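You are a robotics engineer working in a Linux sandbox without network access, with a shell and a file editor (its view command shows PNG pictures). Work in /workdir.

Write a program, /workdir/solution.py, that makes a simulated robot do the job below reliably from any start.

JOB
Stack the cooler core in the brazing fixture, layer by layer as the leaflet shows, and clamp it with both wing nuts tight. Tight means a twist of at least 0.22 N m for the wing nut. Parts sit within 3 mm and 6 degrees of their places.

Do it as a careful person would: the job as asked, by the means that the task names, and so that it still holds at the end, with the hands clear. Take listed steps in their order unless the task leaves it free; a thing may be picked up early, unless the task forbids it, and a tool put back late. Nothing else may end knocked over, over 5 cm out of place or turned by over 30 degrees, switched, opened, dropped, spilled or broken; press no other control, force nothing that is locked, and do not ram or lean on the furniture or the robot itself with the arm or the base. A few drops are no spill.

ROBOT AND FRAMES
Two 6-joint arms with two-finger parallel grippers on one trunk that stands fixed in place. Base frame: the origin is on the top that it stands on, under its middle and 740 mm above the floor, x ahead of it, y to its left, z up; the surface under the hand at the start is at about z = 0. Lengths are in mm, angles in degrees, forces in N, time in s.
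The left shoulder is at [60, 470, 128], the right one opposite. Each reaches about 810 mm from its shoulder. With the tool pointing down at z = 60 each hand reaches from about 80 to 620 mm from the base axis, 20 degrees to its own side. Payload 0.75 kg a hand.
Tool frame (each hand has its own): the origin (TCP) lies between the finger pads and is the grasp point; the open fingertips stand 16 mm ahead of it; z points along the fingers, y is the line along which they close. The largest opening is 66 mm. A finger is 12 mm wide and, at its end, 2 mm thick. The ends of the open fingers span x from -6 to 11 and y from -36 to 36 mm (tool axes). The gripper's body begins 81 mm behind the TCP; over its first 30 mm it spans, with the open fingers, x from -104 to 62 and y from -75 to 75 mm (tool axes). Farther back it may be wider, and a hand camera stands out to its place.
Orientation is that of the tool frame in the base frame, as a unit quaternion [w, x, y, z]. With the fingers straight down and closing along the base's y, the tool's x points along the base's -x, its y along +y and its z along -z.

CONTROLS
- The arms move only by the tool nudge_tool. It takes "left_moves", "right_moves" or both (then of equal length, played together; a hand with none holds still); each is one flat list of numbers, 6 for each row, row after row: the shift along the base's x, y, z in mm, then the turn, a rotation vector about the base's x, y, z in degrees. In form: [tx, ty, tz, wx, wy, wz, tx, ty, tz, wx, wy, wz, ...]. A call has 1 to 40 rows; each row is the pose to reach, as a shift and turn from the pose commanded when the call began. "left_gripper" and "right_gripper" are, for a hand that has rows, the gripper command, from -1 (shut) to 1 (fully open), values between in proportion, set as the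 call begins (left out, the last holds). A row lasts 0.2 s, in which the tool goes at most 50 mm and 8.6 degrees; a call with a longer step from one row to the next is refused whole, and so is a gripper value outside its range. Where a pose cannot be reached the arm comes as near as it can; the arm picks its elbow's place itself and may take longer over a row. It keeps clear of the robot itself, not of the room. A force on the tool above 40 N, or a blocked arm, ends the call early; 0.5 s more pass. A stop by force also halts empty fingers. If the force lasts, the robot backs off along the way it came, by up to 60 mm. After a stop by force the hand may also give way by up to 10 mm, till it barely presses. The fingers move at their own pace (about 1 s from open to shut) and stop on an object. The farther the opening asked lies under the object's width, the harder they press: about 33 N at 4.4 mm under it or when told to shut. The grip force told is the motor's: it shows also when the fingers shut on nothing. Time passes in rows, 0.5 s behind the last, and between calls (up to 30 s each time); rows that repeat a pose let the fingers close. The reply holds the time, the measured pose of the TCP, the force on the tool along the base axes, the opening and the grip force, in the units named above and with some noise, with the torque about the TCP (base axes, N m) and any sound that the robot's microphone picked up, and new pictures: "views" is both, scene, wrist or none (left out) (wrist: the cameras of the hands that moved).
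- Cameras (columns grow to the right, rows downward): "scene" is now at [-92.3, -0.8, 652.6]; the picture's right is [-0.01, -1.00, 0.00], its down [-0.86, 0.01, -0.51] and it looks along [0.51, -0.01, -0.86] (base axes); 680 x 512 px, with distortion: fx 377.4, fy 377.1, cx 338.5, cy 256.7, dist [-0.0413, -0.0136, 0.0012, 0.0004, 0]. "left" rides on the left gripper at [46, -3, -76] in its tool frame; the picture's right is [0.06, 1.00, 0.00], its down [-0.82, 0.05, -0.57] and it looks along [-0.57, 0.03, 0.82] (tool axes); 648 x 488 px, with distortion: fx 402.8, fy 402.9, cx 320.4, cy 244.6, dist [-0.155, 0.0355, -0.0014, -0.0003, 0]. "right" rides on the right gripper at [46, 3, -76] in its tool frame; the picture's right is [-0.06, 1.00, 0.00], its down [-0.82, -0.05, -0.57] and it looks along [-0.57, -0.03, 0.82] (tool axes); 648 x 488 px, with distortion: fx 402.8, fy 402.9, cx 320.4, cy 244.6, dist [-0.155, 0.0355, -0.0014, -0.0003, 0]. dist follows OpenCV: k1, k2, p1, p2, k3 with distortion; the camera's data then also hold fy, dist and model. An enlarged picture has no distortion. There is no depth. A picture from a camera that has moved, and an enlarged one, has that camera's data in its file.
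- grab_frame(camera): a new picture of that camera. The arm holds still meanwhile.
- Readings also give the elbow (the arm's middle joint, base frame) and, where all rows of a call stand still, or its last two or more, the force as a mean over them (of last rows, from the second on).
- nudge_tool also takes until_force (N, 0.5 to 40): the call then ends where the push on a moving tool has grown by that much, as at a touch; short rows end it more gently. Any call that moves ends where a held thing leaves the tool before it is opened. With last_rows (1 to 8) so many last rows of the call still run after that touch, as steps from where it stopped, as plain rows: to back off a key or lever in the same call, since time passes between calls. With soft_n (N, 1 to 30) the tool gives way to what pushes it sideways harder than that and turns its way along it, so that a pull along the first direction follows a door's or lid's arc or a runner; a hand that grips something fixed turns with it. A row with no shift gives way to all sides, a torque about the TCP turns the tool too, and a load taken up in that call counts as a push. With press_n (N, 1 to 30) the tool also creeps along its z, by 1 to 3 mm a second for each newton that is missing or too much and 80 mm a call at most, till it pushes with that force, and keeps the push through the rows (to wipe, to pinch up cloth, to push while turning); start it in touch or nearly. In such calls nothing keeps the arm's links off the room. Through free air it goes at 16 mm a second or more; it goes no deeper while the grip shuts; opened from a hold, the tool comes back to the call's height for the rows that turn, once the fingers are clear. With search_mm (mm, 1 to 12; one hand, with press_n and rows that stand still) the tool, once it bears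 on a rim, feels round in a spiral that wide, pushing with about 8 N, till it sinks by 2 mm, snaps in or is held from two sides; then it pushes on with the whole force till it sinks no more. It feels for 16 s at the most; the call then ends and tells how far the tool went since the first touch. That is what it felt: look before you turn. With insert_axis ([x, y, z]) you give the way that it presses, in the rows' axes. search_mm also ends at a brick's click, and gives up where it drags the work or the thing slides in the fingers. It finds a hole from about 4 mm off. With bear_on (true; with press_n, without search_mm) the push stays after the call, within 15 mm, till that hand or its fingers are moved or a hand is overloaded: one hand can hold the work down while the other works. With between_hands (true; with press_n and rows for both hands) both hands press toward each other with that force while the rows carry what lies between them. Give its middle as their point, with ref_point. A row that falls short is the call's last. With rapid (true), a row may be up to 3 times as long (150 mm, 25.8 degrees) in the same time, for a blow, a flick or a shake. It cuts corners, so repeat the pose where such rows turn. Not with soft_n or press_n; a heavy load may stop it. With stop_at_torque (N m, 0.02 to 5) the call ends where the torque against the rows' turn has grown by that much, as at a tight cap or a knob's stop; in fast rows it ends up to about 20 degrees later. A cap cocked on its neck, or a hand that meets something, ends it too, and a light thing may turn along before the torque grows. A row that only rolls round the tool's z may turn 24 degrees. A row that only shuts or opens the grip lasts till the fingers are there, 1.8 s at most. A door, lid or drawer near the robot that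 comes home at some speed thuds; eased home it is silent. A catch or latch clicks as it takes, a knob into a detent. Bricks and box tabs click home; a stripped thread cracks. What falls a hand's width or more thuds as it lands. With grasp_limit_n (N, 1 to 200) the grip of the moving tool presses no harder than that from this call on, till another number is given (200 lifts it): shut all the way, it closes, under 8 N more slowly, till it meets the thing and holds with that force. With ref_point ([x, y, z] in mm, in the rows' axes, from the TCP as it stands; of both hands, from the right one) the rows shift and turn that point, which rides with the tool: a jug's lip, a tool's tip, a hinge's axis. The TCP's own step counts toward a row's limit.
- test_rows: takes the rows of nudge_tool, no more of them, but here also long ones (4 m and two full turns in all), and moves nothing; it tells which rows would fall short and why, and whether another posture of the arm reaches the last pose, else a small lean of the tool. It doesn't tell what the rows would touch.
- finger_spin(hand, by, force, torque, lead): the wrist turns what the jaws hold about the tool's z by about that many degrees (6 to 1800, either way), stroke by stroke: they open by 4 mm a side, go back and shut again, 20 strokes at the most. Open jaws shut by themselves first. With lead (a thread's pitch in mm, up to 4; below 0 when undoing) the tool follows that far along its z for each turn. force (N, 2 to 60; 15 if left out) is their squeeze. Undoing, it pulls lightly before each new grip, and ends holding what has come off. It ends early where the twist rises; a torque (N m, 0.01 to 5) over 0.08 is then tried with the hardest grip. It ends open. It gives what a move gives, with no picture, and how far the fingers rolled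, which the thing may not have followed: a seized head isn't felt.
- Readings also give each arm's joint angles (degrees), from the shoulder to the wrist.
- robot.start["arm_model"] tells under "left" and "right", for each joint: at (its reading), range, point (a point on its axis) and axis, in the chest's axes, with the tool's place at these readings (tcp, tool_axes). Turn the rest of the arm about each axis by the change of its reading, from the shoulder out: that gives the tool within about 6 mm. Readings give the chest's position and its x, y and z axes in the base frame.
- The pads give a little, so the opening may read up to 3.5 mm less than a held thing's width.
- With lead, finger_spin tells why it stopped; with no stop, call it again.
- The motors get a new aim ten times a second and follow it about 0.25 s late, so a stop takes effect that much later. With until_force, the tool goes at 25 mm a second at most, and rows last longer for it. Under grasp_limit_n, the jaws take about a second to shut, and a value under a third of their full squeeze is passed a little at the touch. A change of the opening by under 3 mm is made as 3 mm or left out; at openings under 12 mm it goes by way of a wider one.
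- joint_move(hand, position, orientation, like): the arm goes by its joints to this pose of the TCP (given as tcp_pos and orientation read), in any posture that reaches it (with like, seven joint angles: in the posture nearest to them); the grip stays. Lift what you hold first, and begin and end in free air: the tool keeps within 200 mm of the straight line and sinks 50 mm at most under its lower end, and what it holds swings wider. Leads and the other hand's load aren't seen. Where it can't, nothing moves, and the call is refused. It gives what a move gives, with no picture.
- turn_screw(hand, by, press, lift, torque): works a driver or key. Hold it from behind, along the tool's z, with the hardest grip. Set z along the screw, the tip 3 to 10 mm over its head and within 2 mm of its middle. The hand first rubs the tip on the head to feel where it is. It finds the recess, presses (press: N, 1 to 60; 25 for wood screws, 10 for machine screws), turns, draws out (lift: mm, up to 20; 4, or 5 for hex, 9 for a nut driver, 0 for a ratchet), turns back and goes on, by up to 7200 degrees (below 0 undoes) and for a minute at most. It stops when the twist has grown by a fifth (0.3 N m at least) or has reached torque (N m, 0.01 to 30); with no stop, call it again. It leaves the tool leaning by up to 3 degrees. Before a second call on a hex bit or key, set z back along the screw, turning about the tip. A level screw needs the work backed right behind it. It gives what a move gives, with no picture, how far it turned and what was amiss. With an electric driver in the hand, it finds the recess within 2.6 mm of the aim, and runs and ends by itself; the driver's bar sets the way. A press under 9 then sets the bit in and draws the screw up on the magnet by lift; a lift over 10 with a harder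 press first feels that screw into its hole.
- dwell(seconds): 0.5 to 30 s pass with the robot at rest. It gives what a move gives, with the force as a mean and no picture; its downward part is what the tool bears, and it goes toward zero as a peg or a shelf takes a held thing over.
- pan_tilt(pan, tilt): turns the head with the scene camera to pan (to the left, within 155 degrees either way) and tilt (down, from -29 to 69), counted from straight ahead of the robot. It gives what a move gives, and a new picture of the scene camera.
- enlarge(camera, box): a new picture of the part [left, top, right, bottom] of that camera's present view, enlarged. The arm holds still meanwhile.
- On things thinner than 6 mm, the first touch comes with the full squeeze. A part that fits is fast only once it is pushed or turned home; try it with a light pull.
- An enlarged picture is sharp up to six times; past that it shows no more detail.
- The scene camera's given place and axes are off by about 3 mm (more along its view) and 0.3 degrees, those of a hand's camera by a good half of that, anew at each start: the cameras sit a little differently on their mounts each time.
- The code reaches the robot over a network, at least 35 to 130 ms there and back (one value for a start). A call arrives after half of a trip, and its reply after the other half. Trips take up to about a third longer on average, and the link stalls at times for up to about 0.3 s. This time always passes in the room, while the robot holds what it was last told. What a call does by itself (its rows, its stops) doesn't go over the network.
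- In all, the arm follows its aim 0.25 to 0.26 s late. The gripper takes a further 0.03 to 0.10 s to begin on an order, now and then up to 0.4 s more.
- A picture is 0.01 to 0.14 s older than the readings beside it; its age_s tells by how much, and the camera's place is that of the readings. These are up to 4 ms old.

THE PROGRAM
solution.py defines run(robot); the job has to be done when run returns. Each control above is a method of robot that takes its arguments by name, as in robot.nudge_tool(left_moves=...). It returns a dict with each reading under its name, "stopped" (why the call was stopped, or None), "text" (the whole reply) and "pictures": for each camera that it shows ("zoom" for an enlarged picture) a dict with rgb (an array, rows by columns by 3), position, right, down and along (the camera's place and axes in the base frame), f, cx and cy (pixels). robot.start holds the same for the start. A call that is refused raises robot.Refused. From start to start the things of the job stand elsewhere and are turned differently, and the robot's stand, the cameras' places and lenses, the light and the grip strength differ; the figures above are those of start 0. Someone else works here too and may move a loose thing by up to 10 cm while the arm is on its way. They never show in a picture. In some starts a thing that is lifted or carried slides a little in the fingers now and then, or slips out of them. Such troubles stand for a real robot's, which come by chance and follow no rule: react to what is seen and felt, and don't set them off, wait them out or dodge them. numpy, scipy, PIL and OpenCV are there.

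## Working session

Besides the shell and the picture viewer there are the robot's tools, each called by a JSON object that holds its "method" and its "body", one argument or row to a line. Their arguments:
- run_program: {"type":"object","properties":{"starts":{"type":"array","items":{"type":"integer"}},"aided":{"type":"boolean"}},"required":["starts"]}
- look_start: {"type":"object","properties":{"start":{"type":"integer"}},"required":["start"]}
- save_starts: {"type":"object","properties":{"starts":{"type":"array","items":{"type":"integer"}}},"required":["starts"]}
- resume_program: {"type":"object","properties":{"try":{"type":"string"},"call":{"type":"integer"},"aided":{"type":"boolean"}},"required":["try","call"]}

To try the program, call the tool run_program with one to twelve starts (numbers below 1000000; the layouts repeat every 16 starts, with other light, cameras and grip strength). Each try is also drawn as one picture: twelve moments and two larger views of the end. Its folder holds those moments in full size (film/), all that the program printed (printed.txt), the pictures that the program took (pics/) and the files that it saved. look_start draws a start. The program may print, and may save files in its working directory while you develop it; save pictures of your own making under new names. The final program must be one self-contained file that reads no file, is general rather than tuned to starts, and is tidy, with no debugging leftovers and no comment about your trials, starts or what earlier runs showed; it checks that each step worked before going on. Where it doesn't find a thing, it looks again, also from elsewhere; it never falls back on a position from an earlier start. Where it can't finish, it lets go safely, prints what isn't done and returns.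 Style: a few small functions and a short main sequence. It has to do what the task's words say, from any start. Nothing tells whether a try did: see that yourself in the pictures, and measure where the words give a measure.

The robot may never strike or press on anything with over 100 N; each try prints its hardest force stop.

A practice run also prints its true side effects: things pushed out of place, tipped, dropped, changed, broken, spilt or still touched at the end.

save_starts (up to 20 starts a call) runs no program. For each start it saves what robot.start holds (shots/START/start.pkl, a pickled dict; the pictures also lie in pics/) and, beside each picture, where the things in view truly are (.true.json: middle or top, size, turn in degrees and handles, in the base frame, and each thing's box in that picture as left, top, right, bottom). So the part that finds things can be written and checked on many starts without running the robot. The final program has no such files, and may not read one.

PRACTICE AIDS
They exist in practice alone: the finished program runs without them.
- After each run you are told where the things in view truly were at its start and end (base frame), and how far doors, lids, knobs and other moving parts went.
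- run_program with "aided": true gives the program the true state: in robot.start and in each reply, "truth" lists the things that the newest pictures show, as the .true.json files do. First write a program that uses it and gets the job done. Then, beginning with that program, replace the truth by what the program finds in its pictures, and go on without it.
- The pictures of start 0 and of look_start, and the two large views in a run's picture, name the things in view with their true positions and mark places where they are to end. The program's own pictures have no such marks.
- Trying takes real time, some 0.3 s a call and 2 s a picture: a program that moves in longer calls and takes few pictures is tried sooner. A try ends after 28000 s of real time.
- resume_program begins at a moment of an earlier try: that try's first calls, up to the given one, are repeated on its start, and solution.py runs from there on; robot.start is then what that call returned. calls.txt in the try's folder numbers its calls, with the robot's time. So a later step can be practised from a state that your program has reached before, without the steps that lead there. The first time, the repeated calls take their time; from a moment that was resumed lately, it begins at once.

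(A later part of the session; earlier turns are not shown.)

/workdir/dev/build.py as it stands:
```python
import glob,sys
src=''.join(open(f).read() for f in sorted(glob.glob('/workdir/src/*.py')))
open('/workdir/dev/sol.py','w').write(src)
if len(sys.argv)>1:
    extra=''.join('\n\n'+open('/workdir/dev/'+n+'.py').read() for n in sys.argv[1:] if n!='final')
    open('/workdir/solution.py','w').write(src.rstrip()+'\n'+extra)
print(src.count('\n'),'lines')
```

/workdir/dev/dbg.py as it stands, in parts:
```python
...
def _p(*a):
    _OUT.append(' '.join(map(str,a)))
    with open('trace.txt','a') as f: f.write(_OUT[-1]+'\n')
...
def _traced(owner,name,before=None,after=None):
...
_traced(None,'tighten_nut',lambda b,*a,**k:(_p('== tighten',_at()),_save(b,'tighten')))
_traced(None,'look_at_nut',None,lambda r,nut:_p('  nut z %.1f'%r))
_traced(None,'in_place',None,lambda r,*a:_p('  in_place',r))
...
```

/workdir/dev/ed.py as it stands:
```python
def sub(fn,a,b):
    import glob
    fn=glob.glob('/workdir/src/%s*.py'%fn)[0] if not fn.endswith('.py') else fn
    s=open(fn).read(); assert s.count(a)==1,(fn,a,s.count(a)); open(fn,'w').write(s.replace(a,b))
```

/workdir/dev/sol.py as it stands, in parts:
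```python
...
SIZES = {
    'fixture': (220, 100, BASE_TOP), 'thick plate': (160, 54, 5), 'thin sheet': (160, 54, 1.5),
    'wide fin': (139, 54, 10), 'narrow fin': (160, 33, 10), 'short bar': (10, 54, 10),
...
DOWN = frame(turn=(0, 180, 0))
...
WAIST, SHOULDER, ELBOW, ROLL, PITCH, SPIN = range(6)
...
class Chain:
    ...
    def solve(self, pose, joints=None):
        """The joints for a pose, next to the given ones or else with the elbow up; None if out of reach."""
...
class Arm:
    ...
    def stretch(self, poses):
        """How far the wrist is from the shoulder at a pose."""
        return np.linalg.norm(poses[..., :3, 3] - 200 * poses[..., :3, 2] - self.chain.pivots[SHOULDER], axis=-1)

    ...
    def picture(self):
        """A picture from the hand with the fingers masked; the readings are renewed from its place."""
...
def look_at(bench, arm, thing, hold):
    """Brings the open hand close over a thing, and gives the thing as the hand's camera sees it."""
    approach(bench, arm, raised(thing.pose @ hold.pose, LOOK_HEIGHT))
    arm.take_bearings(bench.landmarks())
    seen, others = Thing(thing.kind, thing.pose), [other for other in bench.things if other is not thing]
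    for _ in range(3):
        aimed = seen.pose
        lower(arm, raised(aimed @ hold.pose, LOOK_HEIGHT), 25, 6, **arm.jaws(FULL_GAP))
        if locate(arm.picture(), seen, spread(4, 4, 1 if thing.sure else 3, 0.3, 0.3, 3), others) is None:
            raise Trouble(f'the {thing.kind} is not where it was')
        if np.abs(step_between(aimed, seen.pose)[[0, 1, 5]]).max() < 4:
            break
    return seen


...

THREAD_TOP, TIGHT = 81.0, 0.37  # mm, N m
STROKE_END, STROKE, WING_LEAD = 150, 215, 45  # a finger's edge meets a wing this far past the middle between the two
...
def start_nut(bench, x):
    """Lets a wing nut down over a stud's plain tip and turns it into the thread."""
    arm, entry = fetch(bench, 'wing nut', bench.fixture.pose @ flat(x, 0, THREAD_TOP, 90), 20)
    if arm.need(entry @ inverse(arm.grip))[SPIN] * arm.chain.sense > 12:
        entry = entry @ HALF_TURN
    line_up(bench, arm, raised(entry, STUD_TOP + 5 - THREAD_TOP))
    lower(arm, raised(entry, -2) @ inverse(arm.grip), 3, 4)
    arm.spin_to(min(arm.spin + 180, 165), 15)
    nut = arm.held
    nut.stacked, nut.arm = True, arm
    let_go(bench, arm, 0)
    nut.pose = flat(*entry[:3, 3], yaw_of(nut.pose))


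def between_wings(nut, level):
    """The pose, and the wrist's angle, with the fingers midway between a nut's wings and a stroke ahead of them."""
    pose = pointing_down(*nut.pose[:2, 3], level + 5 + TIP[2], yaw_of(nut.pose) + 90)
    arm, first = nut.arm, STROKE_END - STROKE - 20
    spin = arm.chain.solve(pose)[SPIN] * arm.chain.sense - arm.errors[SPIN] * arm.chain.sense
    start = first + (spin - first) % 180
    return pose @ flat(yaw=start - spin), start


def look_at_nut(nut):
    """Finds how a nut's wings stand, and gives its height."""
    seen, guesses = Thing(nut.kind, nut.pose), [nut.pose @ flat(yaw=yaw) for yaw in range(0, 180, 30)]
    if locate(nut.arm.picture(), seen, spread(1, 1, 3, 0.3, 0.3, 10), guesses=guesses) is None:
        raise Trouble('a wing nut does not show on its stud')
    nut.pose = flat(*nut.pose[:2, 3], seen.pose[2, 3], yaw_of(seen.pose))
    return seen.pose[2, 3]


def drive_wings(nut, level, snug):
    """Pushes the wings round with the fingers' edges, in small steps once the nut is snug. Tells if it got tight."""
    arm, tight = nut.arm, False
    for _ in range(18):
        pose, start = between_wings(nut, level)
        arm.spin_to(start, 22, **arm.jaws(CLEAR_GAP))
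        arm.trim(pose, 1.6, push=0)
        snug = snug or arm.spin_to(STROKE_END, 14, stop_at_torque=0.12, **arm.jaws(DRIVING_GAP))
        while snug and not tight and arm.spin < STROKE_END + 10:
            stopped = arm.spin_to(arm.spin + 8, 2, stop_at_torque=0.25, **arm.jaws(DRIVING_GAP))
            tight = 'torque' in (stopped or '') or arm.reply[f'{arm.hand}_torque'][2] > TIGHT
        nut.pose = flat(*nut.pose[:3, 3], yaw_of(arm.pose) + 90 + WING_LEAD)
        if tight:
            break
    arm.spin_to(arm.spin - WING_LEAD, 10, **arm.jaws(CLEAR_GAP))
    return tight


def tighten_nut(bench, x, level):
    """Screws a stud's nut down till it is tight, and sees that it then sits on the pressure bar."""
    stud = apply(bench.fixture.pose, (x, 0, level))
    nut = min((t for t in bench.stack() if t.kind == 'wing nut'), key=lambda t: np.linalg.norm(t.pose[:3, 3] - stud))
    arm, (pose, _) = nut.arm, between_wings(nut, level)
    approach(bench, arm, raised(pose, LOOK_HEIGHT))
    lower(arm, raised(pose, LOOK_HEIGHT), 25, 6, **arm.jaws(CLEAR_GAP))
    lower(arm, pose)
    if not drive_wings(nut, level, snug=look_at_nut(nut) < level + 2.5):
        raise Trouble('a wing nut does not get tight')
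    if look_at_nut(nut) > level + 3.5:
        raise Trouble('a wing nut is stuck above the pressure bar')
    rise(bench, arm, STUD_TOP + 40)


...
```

```bash
cd /workdir/dev; grep -h -A8 '"thin parting' ../shots/*/pics/*scene.true.json ../shots/*/*.true.json ../start0/pics/*.true.json 2>/dev/null | head -20 | tr -d ' \n'; echo; python3 - <<'E'
from ed import sub
sub('20',"'thin sheet': (160, 54, 1.5)","'thin sheet': (160, 54, 1.2)")
sub('80','''    nut = arm.held
    nut.stacked, nut.arm = True, arm
''','''    nut = arm.held
    nut.stacked = True
''')
sub('80','''def between_wings(nut, level):''','''def between_wings(arm, nut, level):''')
sub('80','''    arm, first = nut.arm, STROKE_END - STROKE - 20
    spin = arm.chain.solve(pose)[SPIN] * arm.chain.sense - arm.errors[SPIN] * arm.chain.sense
''','''    first, spin = STROKE_END - STROKE - 20, (arm.chain.solve(pose) - arm.errors[:6])[SPIN] * arm.chain.sense
''')
sub('80','def look_at_nut(nut):','def look_at_nut(arm, nut):')
sub('80','nut.arm.picture()','arm.picture()')
sub('80','def drive_wings(nut, level, snug):','def drive_wings(arm, nut, level, snug):')
sub('80','arm, tight = nut.arm, False','tight = False')
sub('80','pose, start = between_wings(nut, level)','pose, start = between_wings(arm, nut, level)')
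sub('80','''    arm, (pose, _) = nut.arm, between_wings(nut, level)
''','''    arm = min(bench.arms, key=lambda arm: arm.stretch(nut.pose @ DOWN))
    pose, _ = between_wings(arm, nut, level)
''')
sub('80','drive_wings(nut, level, snug=look_at_nut(nut)','drive_wings(arm, nut, level, snug=look_at_nut(arm, nut)')
sub('80','if look_at_nut(nut) >','if look_at_nut(arm, nut) >')
sub('dbg.py',"lambda r,nut:_p('  nut z","lambda r,arm,nut:_p('  nut z")
E
python3 build.py dbg x8
```

```text
{"time_s":0.0,"things":[{"name":"thicksideplate","centre":[502.0,-165.0,15.0],"size":[160.0,54.0,5.0],"yaw":-90.0,"tilt":0,"foot_top_z":[12.0,17.0],"box":[372,167,445,187]},{"name":"shortbar","centre":[570.0,-140.0,5.0],"size":[10.0,54.0,10.0],"yaw":46.0,"tilt":0,"foot_top_z":[0.0,10.0],"box":[391,150,402,163]},{"name":"shortbar","centre":[128.0,-176.0,5.0],"size":[10.0,54.0,10.0],"yaw":-37.0,"tilt":0,"foot_top_z":[0.0,10.0],"box":[421,325,451,349]},{"name":"widefin","centre":[321.0,310.0,5.0],"size":[139.0,54.0,10.0],"yaw":-93.0,"tilt":0,"foot_top_z":[0.0,10.0],"box":[148,234,221,261]},{"name":"thinpartingsheet","centre":[417.0,-165.0,13.0],"size":[160.0,54.0,2.0],"yaw":-90.0,"tilt":0,"foot_top_z":[12.0,14.0],"box":[375,196,451,217]},{"name":"longbar","centre":[513.0,241.0,5.0],"size":[160.0,10.0,10.0],"yaw":-87.0,"tilt":0,"foot_top_z":[0.0,10.0],"box":[195,172,266,182]},{"name":"longbar","centre":[474.0,468.0,5.0],"size":[160.0,10.0,10.0],"yaw":2.0,"tilt":0,"foot_top_z":[0.0,10.0],"box":[118,164,141,221]},{"name":"narrowfin","centre":[423.0,344.0,5.0],"size":[160.0,33.0,10.0],"yaw":-109.0,"tilt":0,"foot_top_z":[0.0,10.0],"box":[143,194,214,226]},{"name":"thinpartingsheet","centre":[332.0,-165.0,13.0],"size":[160.0,54.0,2.0],"yaw":-90.0,"tilt":0,"foot_top_z":[12.0,14.0],"box":[376,228,458,250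]},{"name":"shortbar","centre":[260.0,240.0,5.0],"size":[10.0,54.0,10.0],"yaw":16.0,"tilt":0,"foot_top_z":[0.0,10.0],"box":[199,268,228,280]},{"name":"shortbar","centre":[414.0,182.0,5.0],"size":[10.0,54.0,10.0],"yaw":-53.0,"tilt":0,"foot_top_z":[0.0,10.0],"box":[243,201,260,222]},{"name":"widefin","centre":[119.0,282.0,5.0],"size":[139.0,54.0,10.0],"yaw":-96.0,"tilt":0,"foot_top_z":[0.0,10.0],"box":[135,325,220,364]},{"name":"thicksideplate","centre":[247.0,-165.0,15.0],"size":[160.0,54.0,5.0],"yaw":-90.0,"tilt":0,"foot_top_z":[12.0,17.0],"box":[379,262,466,289]},{"name":"graphiteblock","centre":[404.0,48.0,5.0],"size":[160.0,54.0,10.0],"yaw":-90.0,"tilt":0,"foot_top_z":[0.0,10.0],"box":[274,203,351,226]},{"name":"pressurebar","centre":[499.0,44.0,5.0],"size":[200.0,28.0,10.0],"yaw":-80.0,"tilt":0,"foot_top_z":[0.0,10.0],"box":[272,169,360,193]},{"name":"wingnut","centre":[387.0,-440.0,10.0],"size":[40.0,17.0,20.0],"yaw":47.0,"tilt":0,"foot_top_z":[0.0,20.0],"box":[532,210,551,224]}]}--{"time_s":0.0,"things":[{"name":"thicksideplate","centre":[452.0,-215.0,15.0],"size":[160.0,54.0,5.0],"yaw":-90.0,"tilt":0,"foot_top_z":[12.0,17.0],"box":[393,161,461,180]},{"name":"shortbar","centre":[378.0,-417.0,5.0],"size":[10.0,54.0,10.0],"yaw":61.0,"tilt":0,"foot_top_z":[0.0,10.0],"box":[507,188,519,208]},{"name":"shortbar","centre":[297.0,-396.0,5.0],"size":[10.0,54.0,10.0],"yaw":-128.0,"tilt":0,"foot_top_z":[0.0,10.0],"box":[504,217,520,237]},{"name":"widefin","centre":[288.0,302.0,5.0],"size":[139.0,54.0,10.0],"yaw":-83.0,"tilt":0,"foot_top_z":[0.0,10.0],"box":[173,217,236,246]},{"name":"thinpartingsheet","centre":[367.0,-215.0,13.0],"size":[160.0,54.0,2.0],"yaw":-90.0,"tilt":0,"foot_top_z":[12.0,14.0],"box":[395,189,466,210]},{"name":"longbar","centre":[519.0,333.0,5.0],"size":[160.0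,10.0,10.0],"yaw":-152.0,"tilt":0,"foot_top_z":[0.0,10.0],"box":[197,132,222,178]},{"name":"longbar","centre":[438.0,163.0,5.0],"size":[160.0,10.0,10.0],"yaw":-90.0,"tilt":0,"foot_top_z":[0.0,10.0],"box":[238,175,304,182]},{"name":"narrowfin","centre":[378.0,288.0,5.0],"size":[160.0,33.0,10.0],"yaw":-94.0,"tilt":0,"foot_top_z":[0.0,10.0],"box":[183,190,252,207]},{"name":"thinpartingsheet","centre":[282.0,-215.0,13.0],"size":[160.0,54.0,2.0],"yaw":-90.0,"tilt":0,"foot_top_z":[12.0,14.0],"box":[398,219,473,242]},{"name":"shortbar","centre":[477.0,-94.0,5.0],"size":[10.0,54.0,10.0],"yaw":65.0,"tilt":0,"foot_top_z":[0.0,10.0],"box":[370,156,382,174]},{"name":"shortbar","centre":[400.0,-62.0,5.0],"size":[10.0,54.0,10.0],"yaw":101.0,"tilt":0,"foot_top_z":[0.0,10.0],"box":[360,180,369,200]},{"name":"widefin","centre":[145.0,271.0,5.0],"size":[139.0,54.0,10.0],"yaw":-171.0,"tilt":0,"foot_top_z":[0.0,10.0],"box":[192,259,222,326]},{"name":"thicksideplate","centre":[197.0,-215.0,15.0],"size":[160.0,54.0,5.0],"yaw":-90.0,"tilt":0,"foot_top_z":[12.0,17.0],"box":[402,253,481,277]},{"name":"graphiteblock","centre":[359.0,52.0,5.0],"size":[160.0,54.0,10.0],"yaw":-80.0,"tilt":0,"foot_top_z":[0.0,10.0],"box":[280,189,352,220]},{"name":"pressurebar","centre":[505.0,88.0,5.0],"size":[200.0,28.0,10.0],"yaw":110.0,"tilt":0,"foot_top_z":[0.0,10.0],"box":[263,142,343,172]},{"name":"wingnut","centre":[431.0,-340.0,10.0],"size":[40.0,17.0,20.0],"yaw":50.0,"tilt":0,"foot_top_z":[0.0,20.0],"box":[470,172,486,184]}]}--{"time_s":0.0,"things":[{"name":"thicksideplate","centre":[391.0,-152.0,15.0],"size":[160.0,54.0,5.0],"yaw":-92.0,"tilt":0,"foot_top_z":[12.0,17.0],"box":[331,176,401,201]},{"name":"shortbar","centre":[155.0,-358.0,5.0],"size":[10.0,54.0,10.0],"yaw":15.0,"tilt":0,"foot_top_z":[0.0,10.0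],"box":[467,259,491,273]},{"name":"shortbar","centre":[399.0,-284.0,5.0],"size":[10.0,54.0,10.0],"yaw":-165.0,"tilt":0,"foot_top_z":[0.0,10.0],"box":[407,176,428,188]},{"name":"widefin","centre":[316.0,278.0,5.0],"size":[139.0,54.0,10.0],"yaw":-104.0,"tilt":0,"foot_top_z":[0.0,10.0],"box":[153,227,218,255]},{"name":"thinpartingsheet","centre":[306.0,-149.0,13.0],"size":[160.0,54.0,2.0],"yaw":-92.0,"tilt":0,"foot_top_z":[12.0,14.0],"box":[335,205,408,231]},{"name":"longbar","centre":[541.0,395.0,5.0],"size":[160.0,10.0,10.0],"yaw":-69.0,"tilt":0,"foot_top_z":[0.0,10.0],"box":[113,158,176,187]},{"name":"longbar","centre":[457.0,334.0,5.0],"size":[160.0,10.0,10.0],"yaw":-99.0,"tilt":0,"foot_top_z":[0.0,10.0],"box":[133,191,198,198]},{"name":"narrowfin","centre":[400.0,299.0,5.0],"size":[160.0,33.0,10.0],"yaw":-87.0,"tilt":0,"foot_top_z":[0.0,10.0],"box":[143,200,212,224]},{"name":"thinpartingsheet","centre":[221.0,-145.0,13.0],"size":[160.0,54.0,2.0],"yaw":-92.0,"tilt":0,"foot_top_z":[12.0,14.0],"box":[340,236,416,265]},{"name":"shortbar","centre":[122.0,61.0,5.0],"size":[10.0,54.0,10.0],"yaw":-168.0,"tilt":0,"foot_top_z":[0.0,10.0],"box":[274,300,301,316]},{"name":"shortbar","centre":[335.0,51.0,5.0],"size":[10.0,54.0,10.0],"yaw":172.0,"tilt":0,"foot_top_z":[0.0,10.0],"box":[272,217,296,223]},{"name":"widefin","centre":[116.0,239.0,5.0],"size":[139.0,54.0,10.0],"yaw":90.0,"tilt":0,"foot_top_z":[0.0,10.0],"box":[164,306,235,344]},{"name":"thicksideplate","centre":[136.0,-142.0,15.0],"size":[160.0,54.0,5.0],"yaw":-92.0,"tilt":0,"foot_top_z":[12.0,17.0],"box":[345,270,426,304]},{"name":"graphiteblock","centre":[468.0,72.0,5.0],"size":[160.0,54.0,10.0],"yaw":-98.0,"tilt":0,"foot_top_z":[0.0,10.0],"box":[238,167,304,188]},{"name":"pressurebar","centre":[573.0,118.0,5.0],"size":[200.0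,28.0,10.0],"yaw":-107.0,"tilt":0,"foot_top_z":[0.0,10.0],"box":[214,139,290,158]},{"name":"wingnut","centre":[474.0,-243.0,10.0],"size":[40.0,17.0,20.0],"yaw":26.0,"tilt":0,"foot_top_z":[0.0,20.0],"box":[389,152,400,165]}]}--{"time_s":0.0,"things":[{"name":"thicksideplate","centre":[354.0,-220.0,15.0],"size":[160.0,54.0,5.0],"yaw":-86.0,"tilt":0,"foot_top_z":[12.0,17.0],"box":[410,213,489,238]},{"name":"shortbar","centre":[359.0,-371.0,5.0],"size":[10.0,54.0,10.0],"yaw":180.0,"tilt":0,"foot_top_z":[0.0,10.0],"box":[503,225,530,232]},{"name":"shortbar","centre":[559.0,-326.0,5.0],"size":[10.0,54.0,10.0],"yaw":-86.0,"tilt":0,"foot_top_z":[0.0,10.0],"box":[475,152,484,170]},{"name":"widefin","centre":[285.0,252.0,5.0],"size":[139.0,54.0,10.0],"yaw":-87.0,"tilt":0,"foot_top_z":[0.0,10.0],"box":[191,236,260,261]},{"name":"thinpartingsheet","centre":[269.0,-225.0,13.0],"size":[160.0,54.0,2.0],"yaw":-86.0,"tilt":0,"foot_top_z":[12.0,14.0],"box":[416,248,498,273]},{"name":"longbar","centre":[562.0,333.0,5.0],"size":[160.0,10.0,10.0],"yaw":157.0,"tilt":0,"foot_top_z":[0.0,10.0],"box":[194,131,235,176]},{"name":"longbar","centre":[538.0,132.0,5.0],"size":[160.0,10.0,10.0],"yaw":113.0,"tilt":0,"foot_top_z":[0.0,10.0],"box":[261,150,326,173]},{"name":"narrowfin","centre":[374.0,231.0,5.0],"size":[160.0,33.0,10.0],"yaw":-94.0,"tilt":0,"foot_top_z":[0.0,10.0],"box":[206,205,280,225]},{"name":"thinpartingsheet","centre":[184.0,-231.0,13.0],"size":[160.0,54.0,2.0],"yaw":-86.0,"tilt":0,"foot_top_z":[12.0,14.0],"box":[421,285,509,314]},{"name":"shortbar","centre":[200.0,191.0,5.0],"size":[10.0,54.0,10.0],"yaw":147.0,"tilt":0,"foot_top_z":[0.0,10.0],"box":[236,276,260,295]},{"name":"shortbar","centre":[300.0,-7.0,5.0],"size":[10.0,54.0,10.0],"yaw":144.0,"tilt":0,"foot_top_z":[0.0,10.0],"box":[338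,237,361,256]},{"name":"widefin","centre":[56.0,289.0,5.0],"size":[139.0,54.0,10.0],"yaw":174.0,"tilt":0,"foot_top_z":[0.0,10.0],"box":[152,319,209,400]},{"name":"thicksideplate","centre":[99.0,-237.0,15.0],"size":[160.0,54.0,5.0],"yaw":-86.0,"tilt":0,"foot_top_z":[12.0,17.0],"box":[428,326,523,360]},{"name":"graphiteblock","centre":[373.0,20.0,5.0],"size":[160.0,54.0,10.0],"yaw":-90.0,"tilt":0,"foot_top_z":[0.0,10.0],"box":[300,205,374,230]},{"name":"pressurebar","centre":[444.0,94.0,5.0],"size":[200.0,28.0,10.0],"yaw":-83.0,"tilt":0,"foot_top_z":[0.0,10.0],"box":[263,183,350,201]},{"name":"wingnut","centre":[193.0,-382.0,10.0],"size":[40.0,17.0,20.0],"yaw":163.0,"tilt":0,"foot_top_z":[0.0,20.0],"box":[533,287,545,306]}]}--{"time_s":0.0,"things":[{"name":"thicksideplate","centre":[491.0,-172.0,15.0],"size":[160.0,54.0,5.0],"yaw":-91.0,"tilt":0,"foot_top_z":[12.0,17.0],"box":[380,184,446,204]},{"name":"shortbar","centre":[175.0,-158.0,5.0],"size":[10.0,54.0,10.0],"yaw":-7.0,"tilt":0,"foot_top_z":[0.0,10.0],"box":[406,311,434,320]},{"name":"shortbar","centre":[126.0,37.0,5.0],"size":[10.0,54.0,10.0],"yaw":29.0,"tilt":0,"foot_top_z":[0.0,10.0],"box":[308,329,336,347]},{"name":"widefin","centre":[318.0,317.0,5.0],"size":[139.0,54.0,10.0],"yaw":86.0,"tilt":0,"foot_top_z":[0.0,10.0],"box":[167,239,234,266]},{"name":"thinpartingsheet","centre":[406.0,-170.0,13.0],"size":[160.0,54.0,2.0],"yaw":-91.0,"tilt":0,"foot_top_z":[12.0,14.0],"box":[380,211,450,232]},{"name":"longbar","centre":[509.0,402.0,5.0],"size":[160.0,10.0,10.0],"yaw":130.0,"tilt":0,"foot_top_z":[0.0,10.0],"box":[154,172,213,206]},{"name":"longbar","centre":[450.0,218.0,5.0],"size":[160.0,10.0,10.0],"yaw":-85.0,"tilt":0,"foot_top_z":[0.0,10.0],"box":[219,203,285,211]},{"name":"narrowfin","centre":[397.0,250.0,5.0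],"size":[160.0,33.0,10.0],"yaw":-89.0,"tilt":0,"foot_top_z":[0.0,10.0],"box":[201,218,271,232]},{"name":"thinpartingsheet","centre":[321.0,-168.0,13.0],"size":[160.0,54.0,2.0],"yaw":-91.0,"tilt":0,"foot_top_z":[12.0,14.0],"box":[381,241,456,264]},{"name":"shortbar","centre":[570.0,261.0,5.0],"size":[10.0,54.0,10.0],"yaw":-158.0,"tilt":0,"foot_top_z":[0.0,10.0],"box":[232,166,253,177]},{"name":"shortbar","centre":[538.0,133.0,5.0],"size":[10.0,54.0,10.0],"yaw":-120.0,"tilt":0,"foot_top_z":[0.0,10.0],"box":[283,172,299,189]},{"name":"widefin","centre":[135.0,275.0,5.0],"size":[139.0,54.0,10.0],"yaw":80.0,"tilt":0,"foot_top_z":[0.0,10.0],"box":[163,311,239,352]},{"name":"thicksideplate","centre":[236.0,-165.0,15.0],"size":[160.0,54.0,5.0],"yaw":-91.0,"tilt":0,"foot_top_z":[12.0,17.0],"box":[382,273,462,300]},{"name":"graphiteblock","centre":[463.0,28.0,5.0],"size":[160.0,54.0,10.0],"yaw":89.0,"tilt":0,"foot_top_z":[0.0,10.0],"box":[297,193,364,214]},{"name":"pressurebar","centre":[586.0,-17.0,5.0],"size":[200.0,28.0,10.0],"yaw":102.0,"tilt":0,"foot_top_z":[0.0,10.0],"box":[311,162,388,179]},{"name":"wingnut","centre":[320.0,-303.0,10.0],"size":[40.0,17.0,20.0],"yaw":37.0,"tilt":0,"foot_top_z":[0.0,20.0],"box":[472,245,487,260]}]}--{"time_s":0.0,"things":[{"name":"thicksideplate","centre":[491.0,-207.0,15.0],"size":[160.0,54.0,5.0],"yaw":-84.0,"tilt":0,"foot_top_z":[12.0,17.0],"box":[421,152,498,174]},{"name":"shortbar","centre":[556.0,-165.0,5.0],"size":[10.0,54.0,10.0],"yaw":-180.0,"tilt":0,"foot_top_z":[0.0,10.0],"box":[426,139,451,146]},{"name":"shortbar","centre":[47.0,-151.0,5.0],"size":[10.0,54.0,10.0],"yaw":20.0,"tilt":0,"foot_top_z":[0.0,10.0],"box":[423,361,456,376]},{"name":"widefin","centre":[351.0,287.0,5.0],"size":[139.0,54.0,10.0],"yaw":-80.0,"tilt":0,"foot_top_z":[0.0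,10.0],"box":[189,187,256,216]},{"name":"thinpartingsheet","centre":[406.0,-217.0,13.0],"size":[160.0,54.0,2.0],"yaw":-84.0,"tilt":0,"foot_top_z":[12.0,14.0],"box":[427,184,507,207]},{"name":"longbar","centre":[501.0,-38.0,5.0],"size":[160.0,10.0,10.0],"yaw":42.0,"tilt":0,"foot_top_z":[0.0,10.0],"box":[357,134,408,182]},{"name":"longbar","centre":[163.0,214.0,5.0],"size":[160.0,10.0,10.0],"yaw":0.0,"tilt":0,"foot_top_z":[0.0,10.0],"box":[225,248,250,331]},{"name":"narrowfin","centre":[458.0,313.0,5.0],"size":[160.0,33.0,10.0],"yaw":89.0,"tilt":0,"foot_top_z":[0.0,10.0],"box":[185,152,260,172]},{"name":"thinpartingsheet","centre":[322.0,-226.0,13.0],"size":[160.0,54.0,2.0],"yaw":-84.0,"tilt":0,"foot_top_z":[12.0,14.0],"box":[432,217,517,242]},{"name":"shortbar","centre":[183.0,115.0,5.0],"size":[10.0,54.0,10.0],"yaw":9.0,"tilt":0,"foot_top_z":[0.0,10.0],"box":[278,277,308,287]},{"name":"shortbar","centre":[220.0,261.0,5.0],"size":[10.0,54.0,10.0],"yaw":103.0,"tilt":0,"foot_top_z":[0.0,10.0],"box":[217,245,224,272]},{"name":"widefin","centre":[150.0,351.0,5.0],"size":[139.0,54.0,10.0],"yaw":4.0,"tilt":0,"foot_top_z":[0.0,10.0],"box":[140,255,187,325]},{"name":"thicksideplate","centre":[237.0,-236.0,15.0],"size":[160.0,54.0,5.0],"yaw":-84.0,"tilt":0,"foot_top_z":[12.0,17.0],"box":[439,254,529,283]},{"name":"graphiteblock","centre":[375.0,-15.0,5.0],"size":[160.0,54.0,10.0],"yaw":-85.0,"tilt":0,"foot_top_z":[0.0,10.0],"box":[329,191,409,215]},{"name":"pressurebar","centre":[434.0,174.0,5.0],"size":[200.0,28.0,10.0],"yaw":177.0,"tilt":0,"foot_top_z":[0.0,10.0],"box":[265,139,298,214]},{"name":"wingnut","centre":[374.0,-386.0,10.0],"size":[40.0,17.0,20.0],"yaw":-146.0,"tilt":0,"foot_top_z":[0.0,20.0],"box":[543,205,559,222]}]}--{"time_s":0.0,"things":[{"name":"thicksideplate","centre":[396.0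,-228.0,15.0],"size":[160.0,54.0,5.0],"yaw":-93.0,"tilt":0,"foot_top_z":[12.0,17.0],"box":[394,265,465,287]},{"name":"shortbar","centre":[328.0,-391.0,5.0],"size":[10.0,54.0,10.0],"yaw":-34.0,"tilt":0,"foot_top_z":[0.0,10.0],"box":[491,292,517,309]},{"name":"shortbar","centre":[483.0,-202.0,5.0],"size":[10.0,54.0,10.0],"yaw":57.0,"tilt":0,"foot_top_z":[0.0,10.0],"box":[405,242,417,260]},{"name":"widefin","centre":[332.0,305.0,5.0],"size":[139.0,54.0,10.0],"yaw":-90.0,"tilt":0,"foot_top_z":[0.0,10.0],"box":[165,294,231,319]},{"name":"thinpartingsheet","centre":[311.0,-223.0,13.0],"size":[160.0,54.0,2.0],"yaw":-93.0,"tilt":0,"foot_top_z":[12.0,14.0],"box":[397,296,472,319]},{"name":"longbar","centre":[573.0,386.0,5.0],"size":[160.0,10.0,10.0],"yaw":-137.0,"tilt":0,"foot_top_z":[0.0,10.0],"box":[174,214,207,249]},{"name":"longbar","centre":[547.0,96.0,5.0],"size":[160.0,10.0,10.0],"yaw":101.0,"tilt":0,"foot_top_z":[0.0,10.0],"box":[265,228,326,242]},{"name":"narrowfin","centre":[415.0,333.0,5.0],"size":[160.0,33.0,10.0],"yaw":-78.0,"tilt":0,"foot_top_z":[0.0,10.0],"box":[159,265,229,291]},{"name":"thinpartingsheet","centre":[226.0,-219.0,13.0],"size":[160.0,54.0,2.0],"yaw":-93.0,"tilt":0,"foot_top_z":[12.0,14.0],"box":[400,330,482,356]},{"name":"shortbar","centre":[352.0,175.0,5.0],"size":[10.0,54.0,10.0],"yaw":-111.0,"tilt":0,"foot_top_z":[0.0,10.0],"box":[249,287,264,309]},{"name":"shortbar","centre":[431.0,143.0,5.0],"size":[10.0,54.0,10.0],"yaw":-81.0,"tilt":0,"foot_top_z":[0.0,10.0],"box":[271,261,277,281]},{"name":"widefin","centre":[197.0,330.0,5.0],"size":[139.0,54.0,10.0],"yaw":-2.0,"tilt":0,"foot_top_z":[0.0,10.0],"box":[145,333,195,401]},{"name":"thicksideplate","centre":[141.0,-214.0,15.0],"size":[160.0,54.0,5.0],"yaw":-93.0,"tilt":0,"foot_top_z":[12.0,17.0],"box":[404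,368,494,400]},{"name":"graphiteblock","centre":[388.0,31.0,5.0],"size":[160.0,54.0,10.0],"yaw":89.0,"tilt":0,"foot_top_z":[0.0,10.0],"box":[284,273,354,295]},{"name":"pressurebar","centre":[494.0,82.0,5.0],"size":[200.0,28.0,10.0],"yaw":-88.0,"tilt":0,"foot_top_z":[0.0,10.0],"box":[260,243,339,258]},{"name":"wingnut","centre":[467.0,-306.0,10.0],"size":[40.0,17.0,20.0],"yaw":-64.0,"tilt":0,"foot_top_z":[0.0,20.0],"box":[448,248,460,259]}]}--{"time_s":0.0,"things":[{"name":"thicksideplate","centre":[519.0,-190.0,15.0],"size":[160.0,54.0,5.0],"yaw":-94.0,"tilt":0,"foot_top_z":[12.0,17.0],"box":[407,163,480,189]},{"name":"shortbar","centre":[361.0,-51.0,5.0],"size":[10.0,54.0,10.0],"yaw":115.0,"tilt":0,"foot_top_z":[0.0,10.0],"box":[373,221,388,244]},{"name":"shortbar","centre":[281.0,-290.0,5.0],"size":[10.0,54.0,10.0],"yaw":108.0,"tilt":0,"foot_top_z":[0.0,10.0],"box":[493,259,512,286]},{"name":"widefin","centre":[315.0,344.0,5.0],"size":[139.0,54.0,10.0],"yaw":-82.0,"tilt":0,"foot_top_z":[0.0,10.0],"box":[153,225,223,254]},{"name":"thinpartingsheet","centre":[434.0,-184.0,13.0],"size":[160.0,54.0,2.0],"yaw":-94.0,"tilt":0,"foot_top_z":[12.0,14.0],"box":[405,192,481,220]},{"name":"longbar","centre":[571.0,311.0,5.0],"size":[160.0,10.0,10.0],"yaw":-79.0,"tilt":0,"foot_top_z":[0.0,10.0],"box":[197,146,265,158]},{"name":"longbar","centre":[505.0,340.0,5.0],"size":[160.0,10.0,10.0],"yaw":83.0,"tilt":0,"foot_top_z":[0.0,10.0],"box":[179,164,247,180]},{"name":"narrowfin","centre":[415.0,262.0,5.0],"size":[160.0,33.0,10.0],"yaw":-88.0,"tilt":0,"foot_top_z":[0.0,10.0],"box":[199,196,274,212]},{"name":"thinpartingsheet","centre":[349.0,-179.0,13.0],"size":[160.0,54.0,2.0],"yaw":-94.0,"tilt":0,"foot_top_z":[12.0,14.0],"box":[404,223,484,254]},{"name":"shortbar","centre":[502.0,-13.0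,5.0],"size":[10.0,54.0,10.0],"yaw":-110.0,"tilt":0,"foot_top_z":[0.0,10.0],"box":[357,170,371,190]},{"name":"shortbar","centre":[429.0,-60.0,5.0],"size":[10.0,54.0,10.0],"yaw":58.0,"tilt":0,"foot_top_z":[0.0,10.0],"box":[376,196,394,217]},{"name":"widefin","centre":[128.0,288.0,5.0],"size":[139.0,54.0,10.0],"yaw":70.0,"tilt":0,"foot_top_z":[0.0,10.0],"box":[151,301,231,357]},{"name":"thicksideplate","centre":[264.0,-173.0,15.0],"size":[160.0,54.0,5.0],"yaw":-94.0,"tilt":0,"foot_top_z":[12.0,17.0],"box":[402,258,488,293]},{"name":"graphiteblock","centre":[423.0,62.0,5.0],"size":[160.0,54.0,10.0],"yaw":-91.0,"tilt":0,"foot_top_z":[0.0,10.0],"box":[291,193,367,220]},{"name":"pressurebar","centre":[587.0,100.0,5.0],"size":[200.0,28.0,10.0],"yaw":-96.0,"tilt":0,"foot_top_z":[0.0,10.0],"box":[277,141,361,162]},{"name":"wingnut","centre":[479.0,-307.0,10.0],"size":[40.0,17.0,20.0],"yaw":94.0,"tilt":0,"foot_top_z":[0.0,20.0],"box":[488,190,507,200]}]}--{"time_s":0.0,"things":[{"name":"thicksideplate","centre":[504.0,-233.0,15.0],"size":[160.0,54.0,5.0],"yaw":-85.0,"tilt":0,"foot_top_z":[12.0,17.0],"box":[375,134,446,162]},{"name":"shortbar","centre":[78.0,-349.0,5.0],"size":[10.0,54.0,10.0],"yaw":-14.0,"tilt":0,"foot_top_z":[0.0,10.0],"box":[497,311,527,321]},{"name":"shortbar","centre":[286.0,-401.0,5.0],"size":[10.0,54.0,10.0],"yaw":139.0,"tilt":0,"foot_top_z":[0.0,10.0],"box":[492,213,518,230]},{"name":"widefin","centre":[323.0,276.0,5.0],"size":[139.0,54.0,10.0],"yaw":95.0,"tilt":0,"foot_top_z":[0.0,10.0],"box":[154,215,221,249]},{"name":"thinpartingsheet","centre":[420.0,-241.0,13.0],"size":[160.0,54.0,2.0],"yaw":-85.0,"tilt":0,"foot_top_z":[12.0,14.0],"box":[384,161,458,190]},{"name":"longbar","centre":[592.0,223.0,5.0],"size":[160.0,10.0,10.0],"yaw":-108.0,"tilt":0,"foot_top_z":[0.0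,10.0],"box":[189,129,253,145]},{"name":"longbar","centre":[181.0,284.0,5.0],"size":[160.0,10.0,10.0],"yaw":-125.0,"tilt":0,"foot_top_z":[0.0,10.0],"box":[143,273,210,317]},{"name":"narrowfin","centre":[440.0,222.0,5.0],"size":[160.0,33.0,10.0],"yaw":-87.0,"tilt":0,"foot_top_z":[0.0,10.0],"box":[180,175,252,197]},{"name":"thinpartingsheet","centre":[335.0,-249.0,13.0],"size":[160.0,54.0,2.0],"yaw":-85.0,"tilt":0,"foot_top_z":[12.0,14.0],"box":[393,190,471,222]},{"name":"shortbar","centre":[339.0,13.0,5.0],"size":[10.0,54.0,10.0],"yaw":19.0,"tilt":0,"foot_top_z":[0.0,10.0],"box":[298,208,324,222]},{"name":"shortbar","centre":[555.0,58.0,5.0],"size":[10.0,54.0,10.0],"yaw":111.0,"tilt":0,"foot_top_z":[0.0,10.0],"box":[287,142,294,152]},{"name":"widefin","centre":[93.0,117.0,5.0],"size":[139.0,54.0,10.0],"yaw":9.0,"tilt":0,"foot_top_z":[0.0,10.0],"box":[242,294,283,373]},{"name":"thicksideplate","centre":[250.0,-256.0,15.0],"size":[160.0,54.0,5.0],"yaw":-85.0,"tilt":0,"foot_top_z":[12.0,17.0],"box":[403,221,486,257]},{"name":"graphiteblock","centre":[436.0,-19.0,5.0],"size":[160.0,54.0,10.0],"yaw":-62.0,"tilt":0,"foot_top_z":[0.0,10.0],"box":[286,156,358,203]},{"name":"pressurebar","centre":[111.0,-77.0,5.0],"size":[200.0,28.0,10.0],"yaw":91.0,"tilt":0,"foot_top_z":[0.0,10.0],"box":[312,299,420,327]},{"name":"wingnut","centre":[454.0,-361.0,10.0],"size":[40.0,17.0,20.0],"yaw":-150.0,"tilt":0,"foot_top_z":[0.0,20.0],"box":[462,154,476,167]}]}--{"time_s":0.0,"things":[{"name":"thicksideplate","centre":[535.0,-147.0,15.0],"size":[160.0,54.0,5.0],"yaw":-82.0,"tilt":0,"foot_top_z":[12.0,17.0],"box":[416,176,487,196]},{"name":"shortbar","centre":[478.0,-330.0,5.0],"size":[10.0,54.0,10.0],"yaw":-129.0,"tilt":0,"foot_top_z":[0.0,10.0],"box":[522,209,540,227]},{"name":"shortbar","centre":[281.0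,-352.0,5.0],"size":[10.0,54.0,10.0],"yaw":-155.0,"tilt":0,"foot_top_z":[0.0,10.0],"box":[539,291,567,304]},{"name":"widefin","centre":[423.0,132.0,5.0],"size":[139.0,54.0,10.0],"yaw":-98.0,"tilt":0,"foot_top_z":[0.0,10.0],"box":[294,193,359,227]},{"name":"thinpartingsheet","centre":[451.0,-159.0,13.0],"size":[160.0,54.0,2.0],"yaw":-82.0,"tilt":0,"foot_top_z":[12.0,14.0],"box":[419,204,494,226]},{"name":"longbar","centre":[493.0,300.0,5.0],"size":[160.0,10.0,10.0],"yaw":95.0,"tilt":0,"foot_top_z":[0.0,10.0],"box":[230,174,296,183]},{"name":"longbar","centre":[460.0,305.0,5.0],"size":[160.0,10.0,10.0],"yaw":-90.0,"tilt":0,"foot_top_z":[0.0,10.0],"box":[225,181,291,195]},{"name":"narrowfin","centre":[352.0,362.0,5.0],"size":[160.0,33.0,10.0],"yaw":35.0,"tilt":0,"foot_top_z":[0.0,10.0],"box":[204,193,238,251]},{"name":"thinpartingsheet","centre":[367.0,-172.0,13.0],"size":[160.0,54.0,2.0],"yaw":-82.0,"tilt":0,"foot_top_z":[12.0,14.0],"box":[423,236,502,258]},{"name":"shortbar","centre":[183.0,-302.0,5.0],"size":[10.0,54.0,10.0],"yaw":-87.0,"tilt":0,"foot_top_z":[0.0,10.0],"box":[526,326,539,356]},{"name":"shortbar","centre":[381.0,-21.0,5.0],"size":[10.0,54.0,10.0],"yaw":-84.0,"tilt":0,"foot_top_z":[0.0,10.0],"box":[389,223,395,245]},{"name":"widefin","centre":[106.0,304.0,5.0],"size":[139.0,54.0,10.0],"yaw":134.0,"tilt":0,"foot_top_z":[0.0,10.0],"box":[165,298,245,361]},{"name":"thicksideplate","centre":[283.0,-185.0,15.0],"size":[160.0,54.0,5.0],"yaw":-82.0,"tilt":0,"foot_top_z":[12.0,17.0],"box":[428,269,513,295]},{"name":"graphiteblock","centre":[555.0,159.0,5.0],"size":[160.0,54.0,10.0],"yaw":88.0,"tilt":0,"foot_top_z":[0.0,10.0],"box":[292,154,359,181]},{"name":"pressurebar","centre":[496.0,70.0,5.0],"size":[200.0,28.0,10.0],"yaw":-90.0,"tilt":0,"foot_top_z":[0.0,10.0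],"box":[315,179,400,201]},{"name":"wingnut","centre":[361.0,-308.0,10.0],"size":[40.0,17.0,20.0],"yaw":-4.0,"tilt":0,"foot_top_z":[0.0,20.0],"box":[521,249,532,266]}]}--
1449 lines
```

{"method": "resume_program", "body": {
  "try": "016_start7",
  "call": 586
}}

```text
start 7: the program ran to its end; ended at 1834 s after 224 calls; force stops 0; side effects: none; picture: runs/027_start7/film.png
truly, at the start (base frame, mm): thick side plate middle [436.0, -130.0, 15.0], turned -83.0 degrees; short bar middle [284.0, -291.0, 5.0], turned 142.0 degrees; short bar middle [323.0, -364.0, 5.0], turned -121.0 degrees; wide fin middle [322.0, 294.0, 5.0], turned -98.0 degrees; thin parting sheet middle [352.0, -139.0, 13.0], turned -83.0 degrees; long bar middle [529.0, 326.0, 5.0], turned 120.0 degrees; long bar middle [446.0, 318.0, 5.0], turned 92.0 degrees; narrow fin middle [400.0, 296.0, 5.0], turned -88.0 degrees; thin parting sheet middle [268.0, -149.0, 13.0], turned -83.0 degrees; short bar middle [429.0, -2.0, 5.0], turned 88.0 degrees; short bar middle [547.0, 211.0, 5.0], turned 2.0 degrees; wide fin middle [160.0, 264.0, 5.0], turned -3.0 degrees; thick side plate middle [183.0, -159.0, 15.0], turned -83.0 degrees; graphite block middle [377.0, 108.0, 5.0], turned -103.0 degrees; pressure bar middle [487.0, 91.0, 5.0], turned -89.0 degrees; wing nut middle [559.0, -355.0, 10.0], turned 47.0 degrees
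truly, at the end (base frame, mm): thick side plate middle [261.0, 70.0, 14.0], turned 90.0 degrees; short bar middle [260.0, 146.0, 44.0], turned -90.0 degrees; wide fin middle [260.0, 69.0, 44.0], turned 90.0 degrees; thin parting sheet middle [261.0, 70.0, 39.0], turned 90.0 degrees; long bar middle [237.0, 71.0, 33.0], turned -90.0 degrees; narrow fin middle [260.0, 70.0, 33.0], turned 91.0 degrees; thin parting sheet middle [260.0, 69.0, 27.0], turned 90.0 degrees; short bar middle [260.0, 146.0, 22.0], turned 90.0 degrees; wide fin middle [260.0, 69.0, 21.0], turned 90.0 degrees; thick side plate middle [260.0, 69.0, 52.0], turned 90.0 degrees; graphite block middle [260.0, 71.0, 59.0], turned 90.0 degrees; pressure bar middle [260.0, 70.0, 69.0], turned 90.0 degrees; wing nut middle [260.0, -15.0, 84.0], turned -66.0 degrees; wing nut middle [260.0, 155.0, 84.0], turned 138.0 degrees; short threaded boss middle [245.0, 540.0, 12.0], turned 0.0 degrees; star knob middle [320.0, 540.0, 14.0], turned 0.0 degrees
calls 225 real 530 s
```

```bash
cd /workdir/dev; grep -E "==|nut z|TROUBLE|stopped|lower z(79|8)" ../runs/027_start7/trace.txt | cut -c1-110; grep "spin" ../runs/027_start7/trace.txt | awk '{printf "%s:%s:%s ", $2,$4,$(NF-1)}' | sed 's#/[-0-9]*##g; s#]##g'; python3 - <<'E'
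from ed import sub
sub('20',"'thin sheet': (160, 54, 1.2)","'thin sheet': (160, 54, 1.5)")
E
echo; python3 build.py dbg x0
```

```text
== nut @0 t1241
  lower z84 [-0.4  0.6  3.4  0.2 -0.3  0.2] @19
== tighten @22 t1287
  lower z79 [ 0.3  0.3  0.3 -0.1 -0.  -0. ] @26
  nut z 82.1
  @61 nudge_tool stopped: stopped in row 16 (right hand): the torque grew by the amount asked; the commanded p
  nut z 75.8
== nut @86 t1475
  lower z80 [ 0.4 -2.1  1.8 -0.5 -0.2  0.2] @125
== tighten @128 t1567
  lower z79 [ 0.1  0.1  1.   0.1 -0.1 -0. ] @132
  nut z 82.8
  @176 nudge_tool stopped: stopped in row 20 (left hand): the torque grew by the amount asked; the commanded p
  nut z 77.5
== tighten @201 t1779
  lower z79 [-0.3 -0.8 -0.2 -0.3  0.1 -0. ] @208
  nut z 75.1
  @216 nudge_tool stopped: stopped in row 8 (right hand): the torque grew by the amount asked; the commanded p
  nut z 75.1
65:0.09:102.6 149:0.03:94.6 149:0.10:94.7 149:0.02:95.2 149:0.04:95.6 149:0.11:95.9 149:0.03:96.4 149:0.04:96.7 149:0.04:96.5 149:0.04:96.7 149:0.07:97.3 149:0.08:97.2 82:0.00:97.3 89:0.18:97.3 97:0.20:97.2 105:0.24:97.2 113:0.25:97.1 121:0.28:97.1 129:0.26:97.1 137:0.31:97.2 145:0.32:97.2 153:0.33:97.2 160:0.35: -57:0.02:94.8 -49:0.03:94.9 -41:0.05: -33:0.00:95.2 -25:0.09:95.3 -18:0.30:95.7 -10:0.36:95.7 -2:0.42:95.7 -46:-0.02:95.5 122:0.07:97.8 150:0.08: 149:0.02:96.1 149:0.07: 150:0.03:96.2 149:0.04:96.5 149:0.08:96.2 149:0.06:96.3 149:0.06:96.2 149:0.06:95.5 150:0.09: 150:0.03:96.3 149:0.05:96.3 114:-0.05:95.8 122:-0.02:95.8 129:0.12:95.8 137:0.17:95.8 145:0.19:95.8 153:0.13:95.6 161:0.18:95.7 -56:0.00:93.3 -47:0.01:93.3 -39:0.03:93.2 -31:0.01:93.2 -24:0.10:93.2 -15:0.16:93.3 -8:0.18:93.4 0:0.26:93.4 8:0.28:93.5 16:0.31:93.4 24:0.27:93.4 32:0.39:93.4 -12:-0.04:93.6 -40:0.03:95.2 -33:0.08:95.4 -25:0.02:95.7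 -17:0.00:95.9 -9:0.11:96.1 -3:0.13:96.3 -47:-0.03:96.1 
1449 lines
```

```bash
cd /workdir/dev; python3 - <<'E'
from ed import sub
sub('80',"THREAD_TOP, TIGHT = 81.0, 0.37","THREAD_TOP, TIGHT = 81.0, 0.36")
sub('80',"    tight = False\n","    tight, twists = False, [0]\n")
sub('80',"""            tight = 'torque' in (stopped or '') or arm.reply[f'{arm.hand}_torque'][2] > TIGHT
""","""            twists.append(arm.reply[f'{arm.hand}_torque'][2])
            tight = 'torque' in (stopped or '') or np.mean(twists[-2:]) > TIGHT
""")
sub('80','''def look_at_nut(arm, nut):
    """Finds how a nut's wings stand, and gives its height."""''','''def is_down(arm, nut, level):
    """Looks how a nut's wings stand, and tells whether it is down on the pressure bar."""''')
sub('80',"    return seen.pose[2, 3]\n","    return seen.pose[2, 3] < level + 4.5\n")
sub('80',"snug=look_at_nut(arm, nut) < level + 2.5","snug=is_down(arm, nut, level)")
sub('80',"if look_at_nut(arm, nut) > level + 3.5:","if not is_down(arm, nut, level):")
sub('dbg.py',"_traced(None,'look_at_nut',None,lambda r,arm,nut:_p('  nut z %.1f'%r))","_traced(None,'is_down',None,lambda r,arm,nut,l:_p('  nut z %.1f'%nut.pose[2,3]))")
E
python3 build.py dbg x0
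```

```text
1450 lines
```

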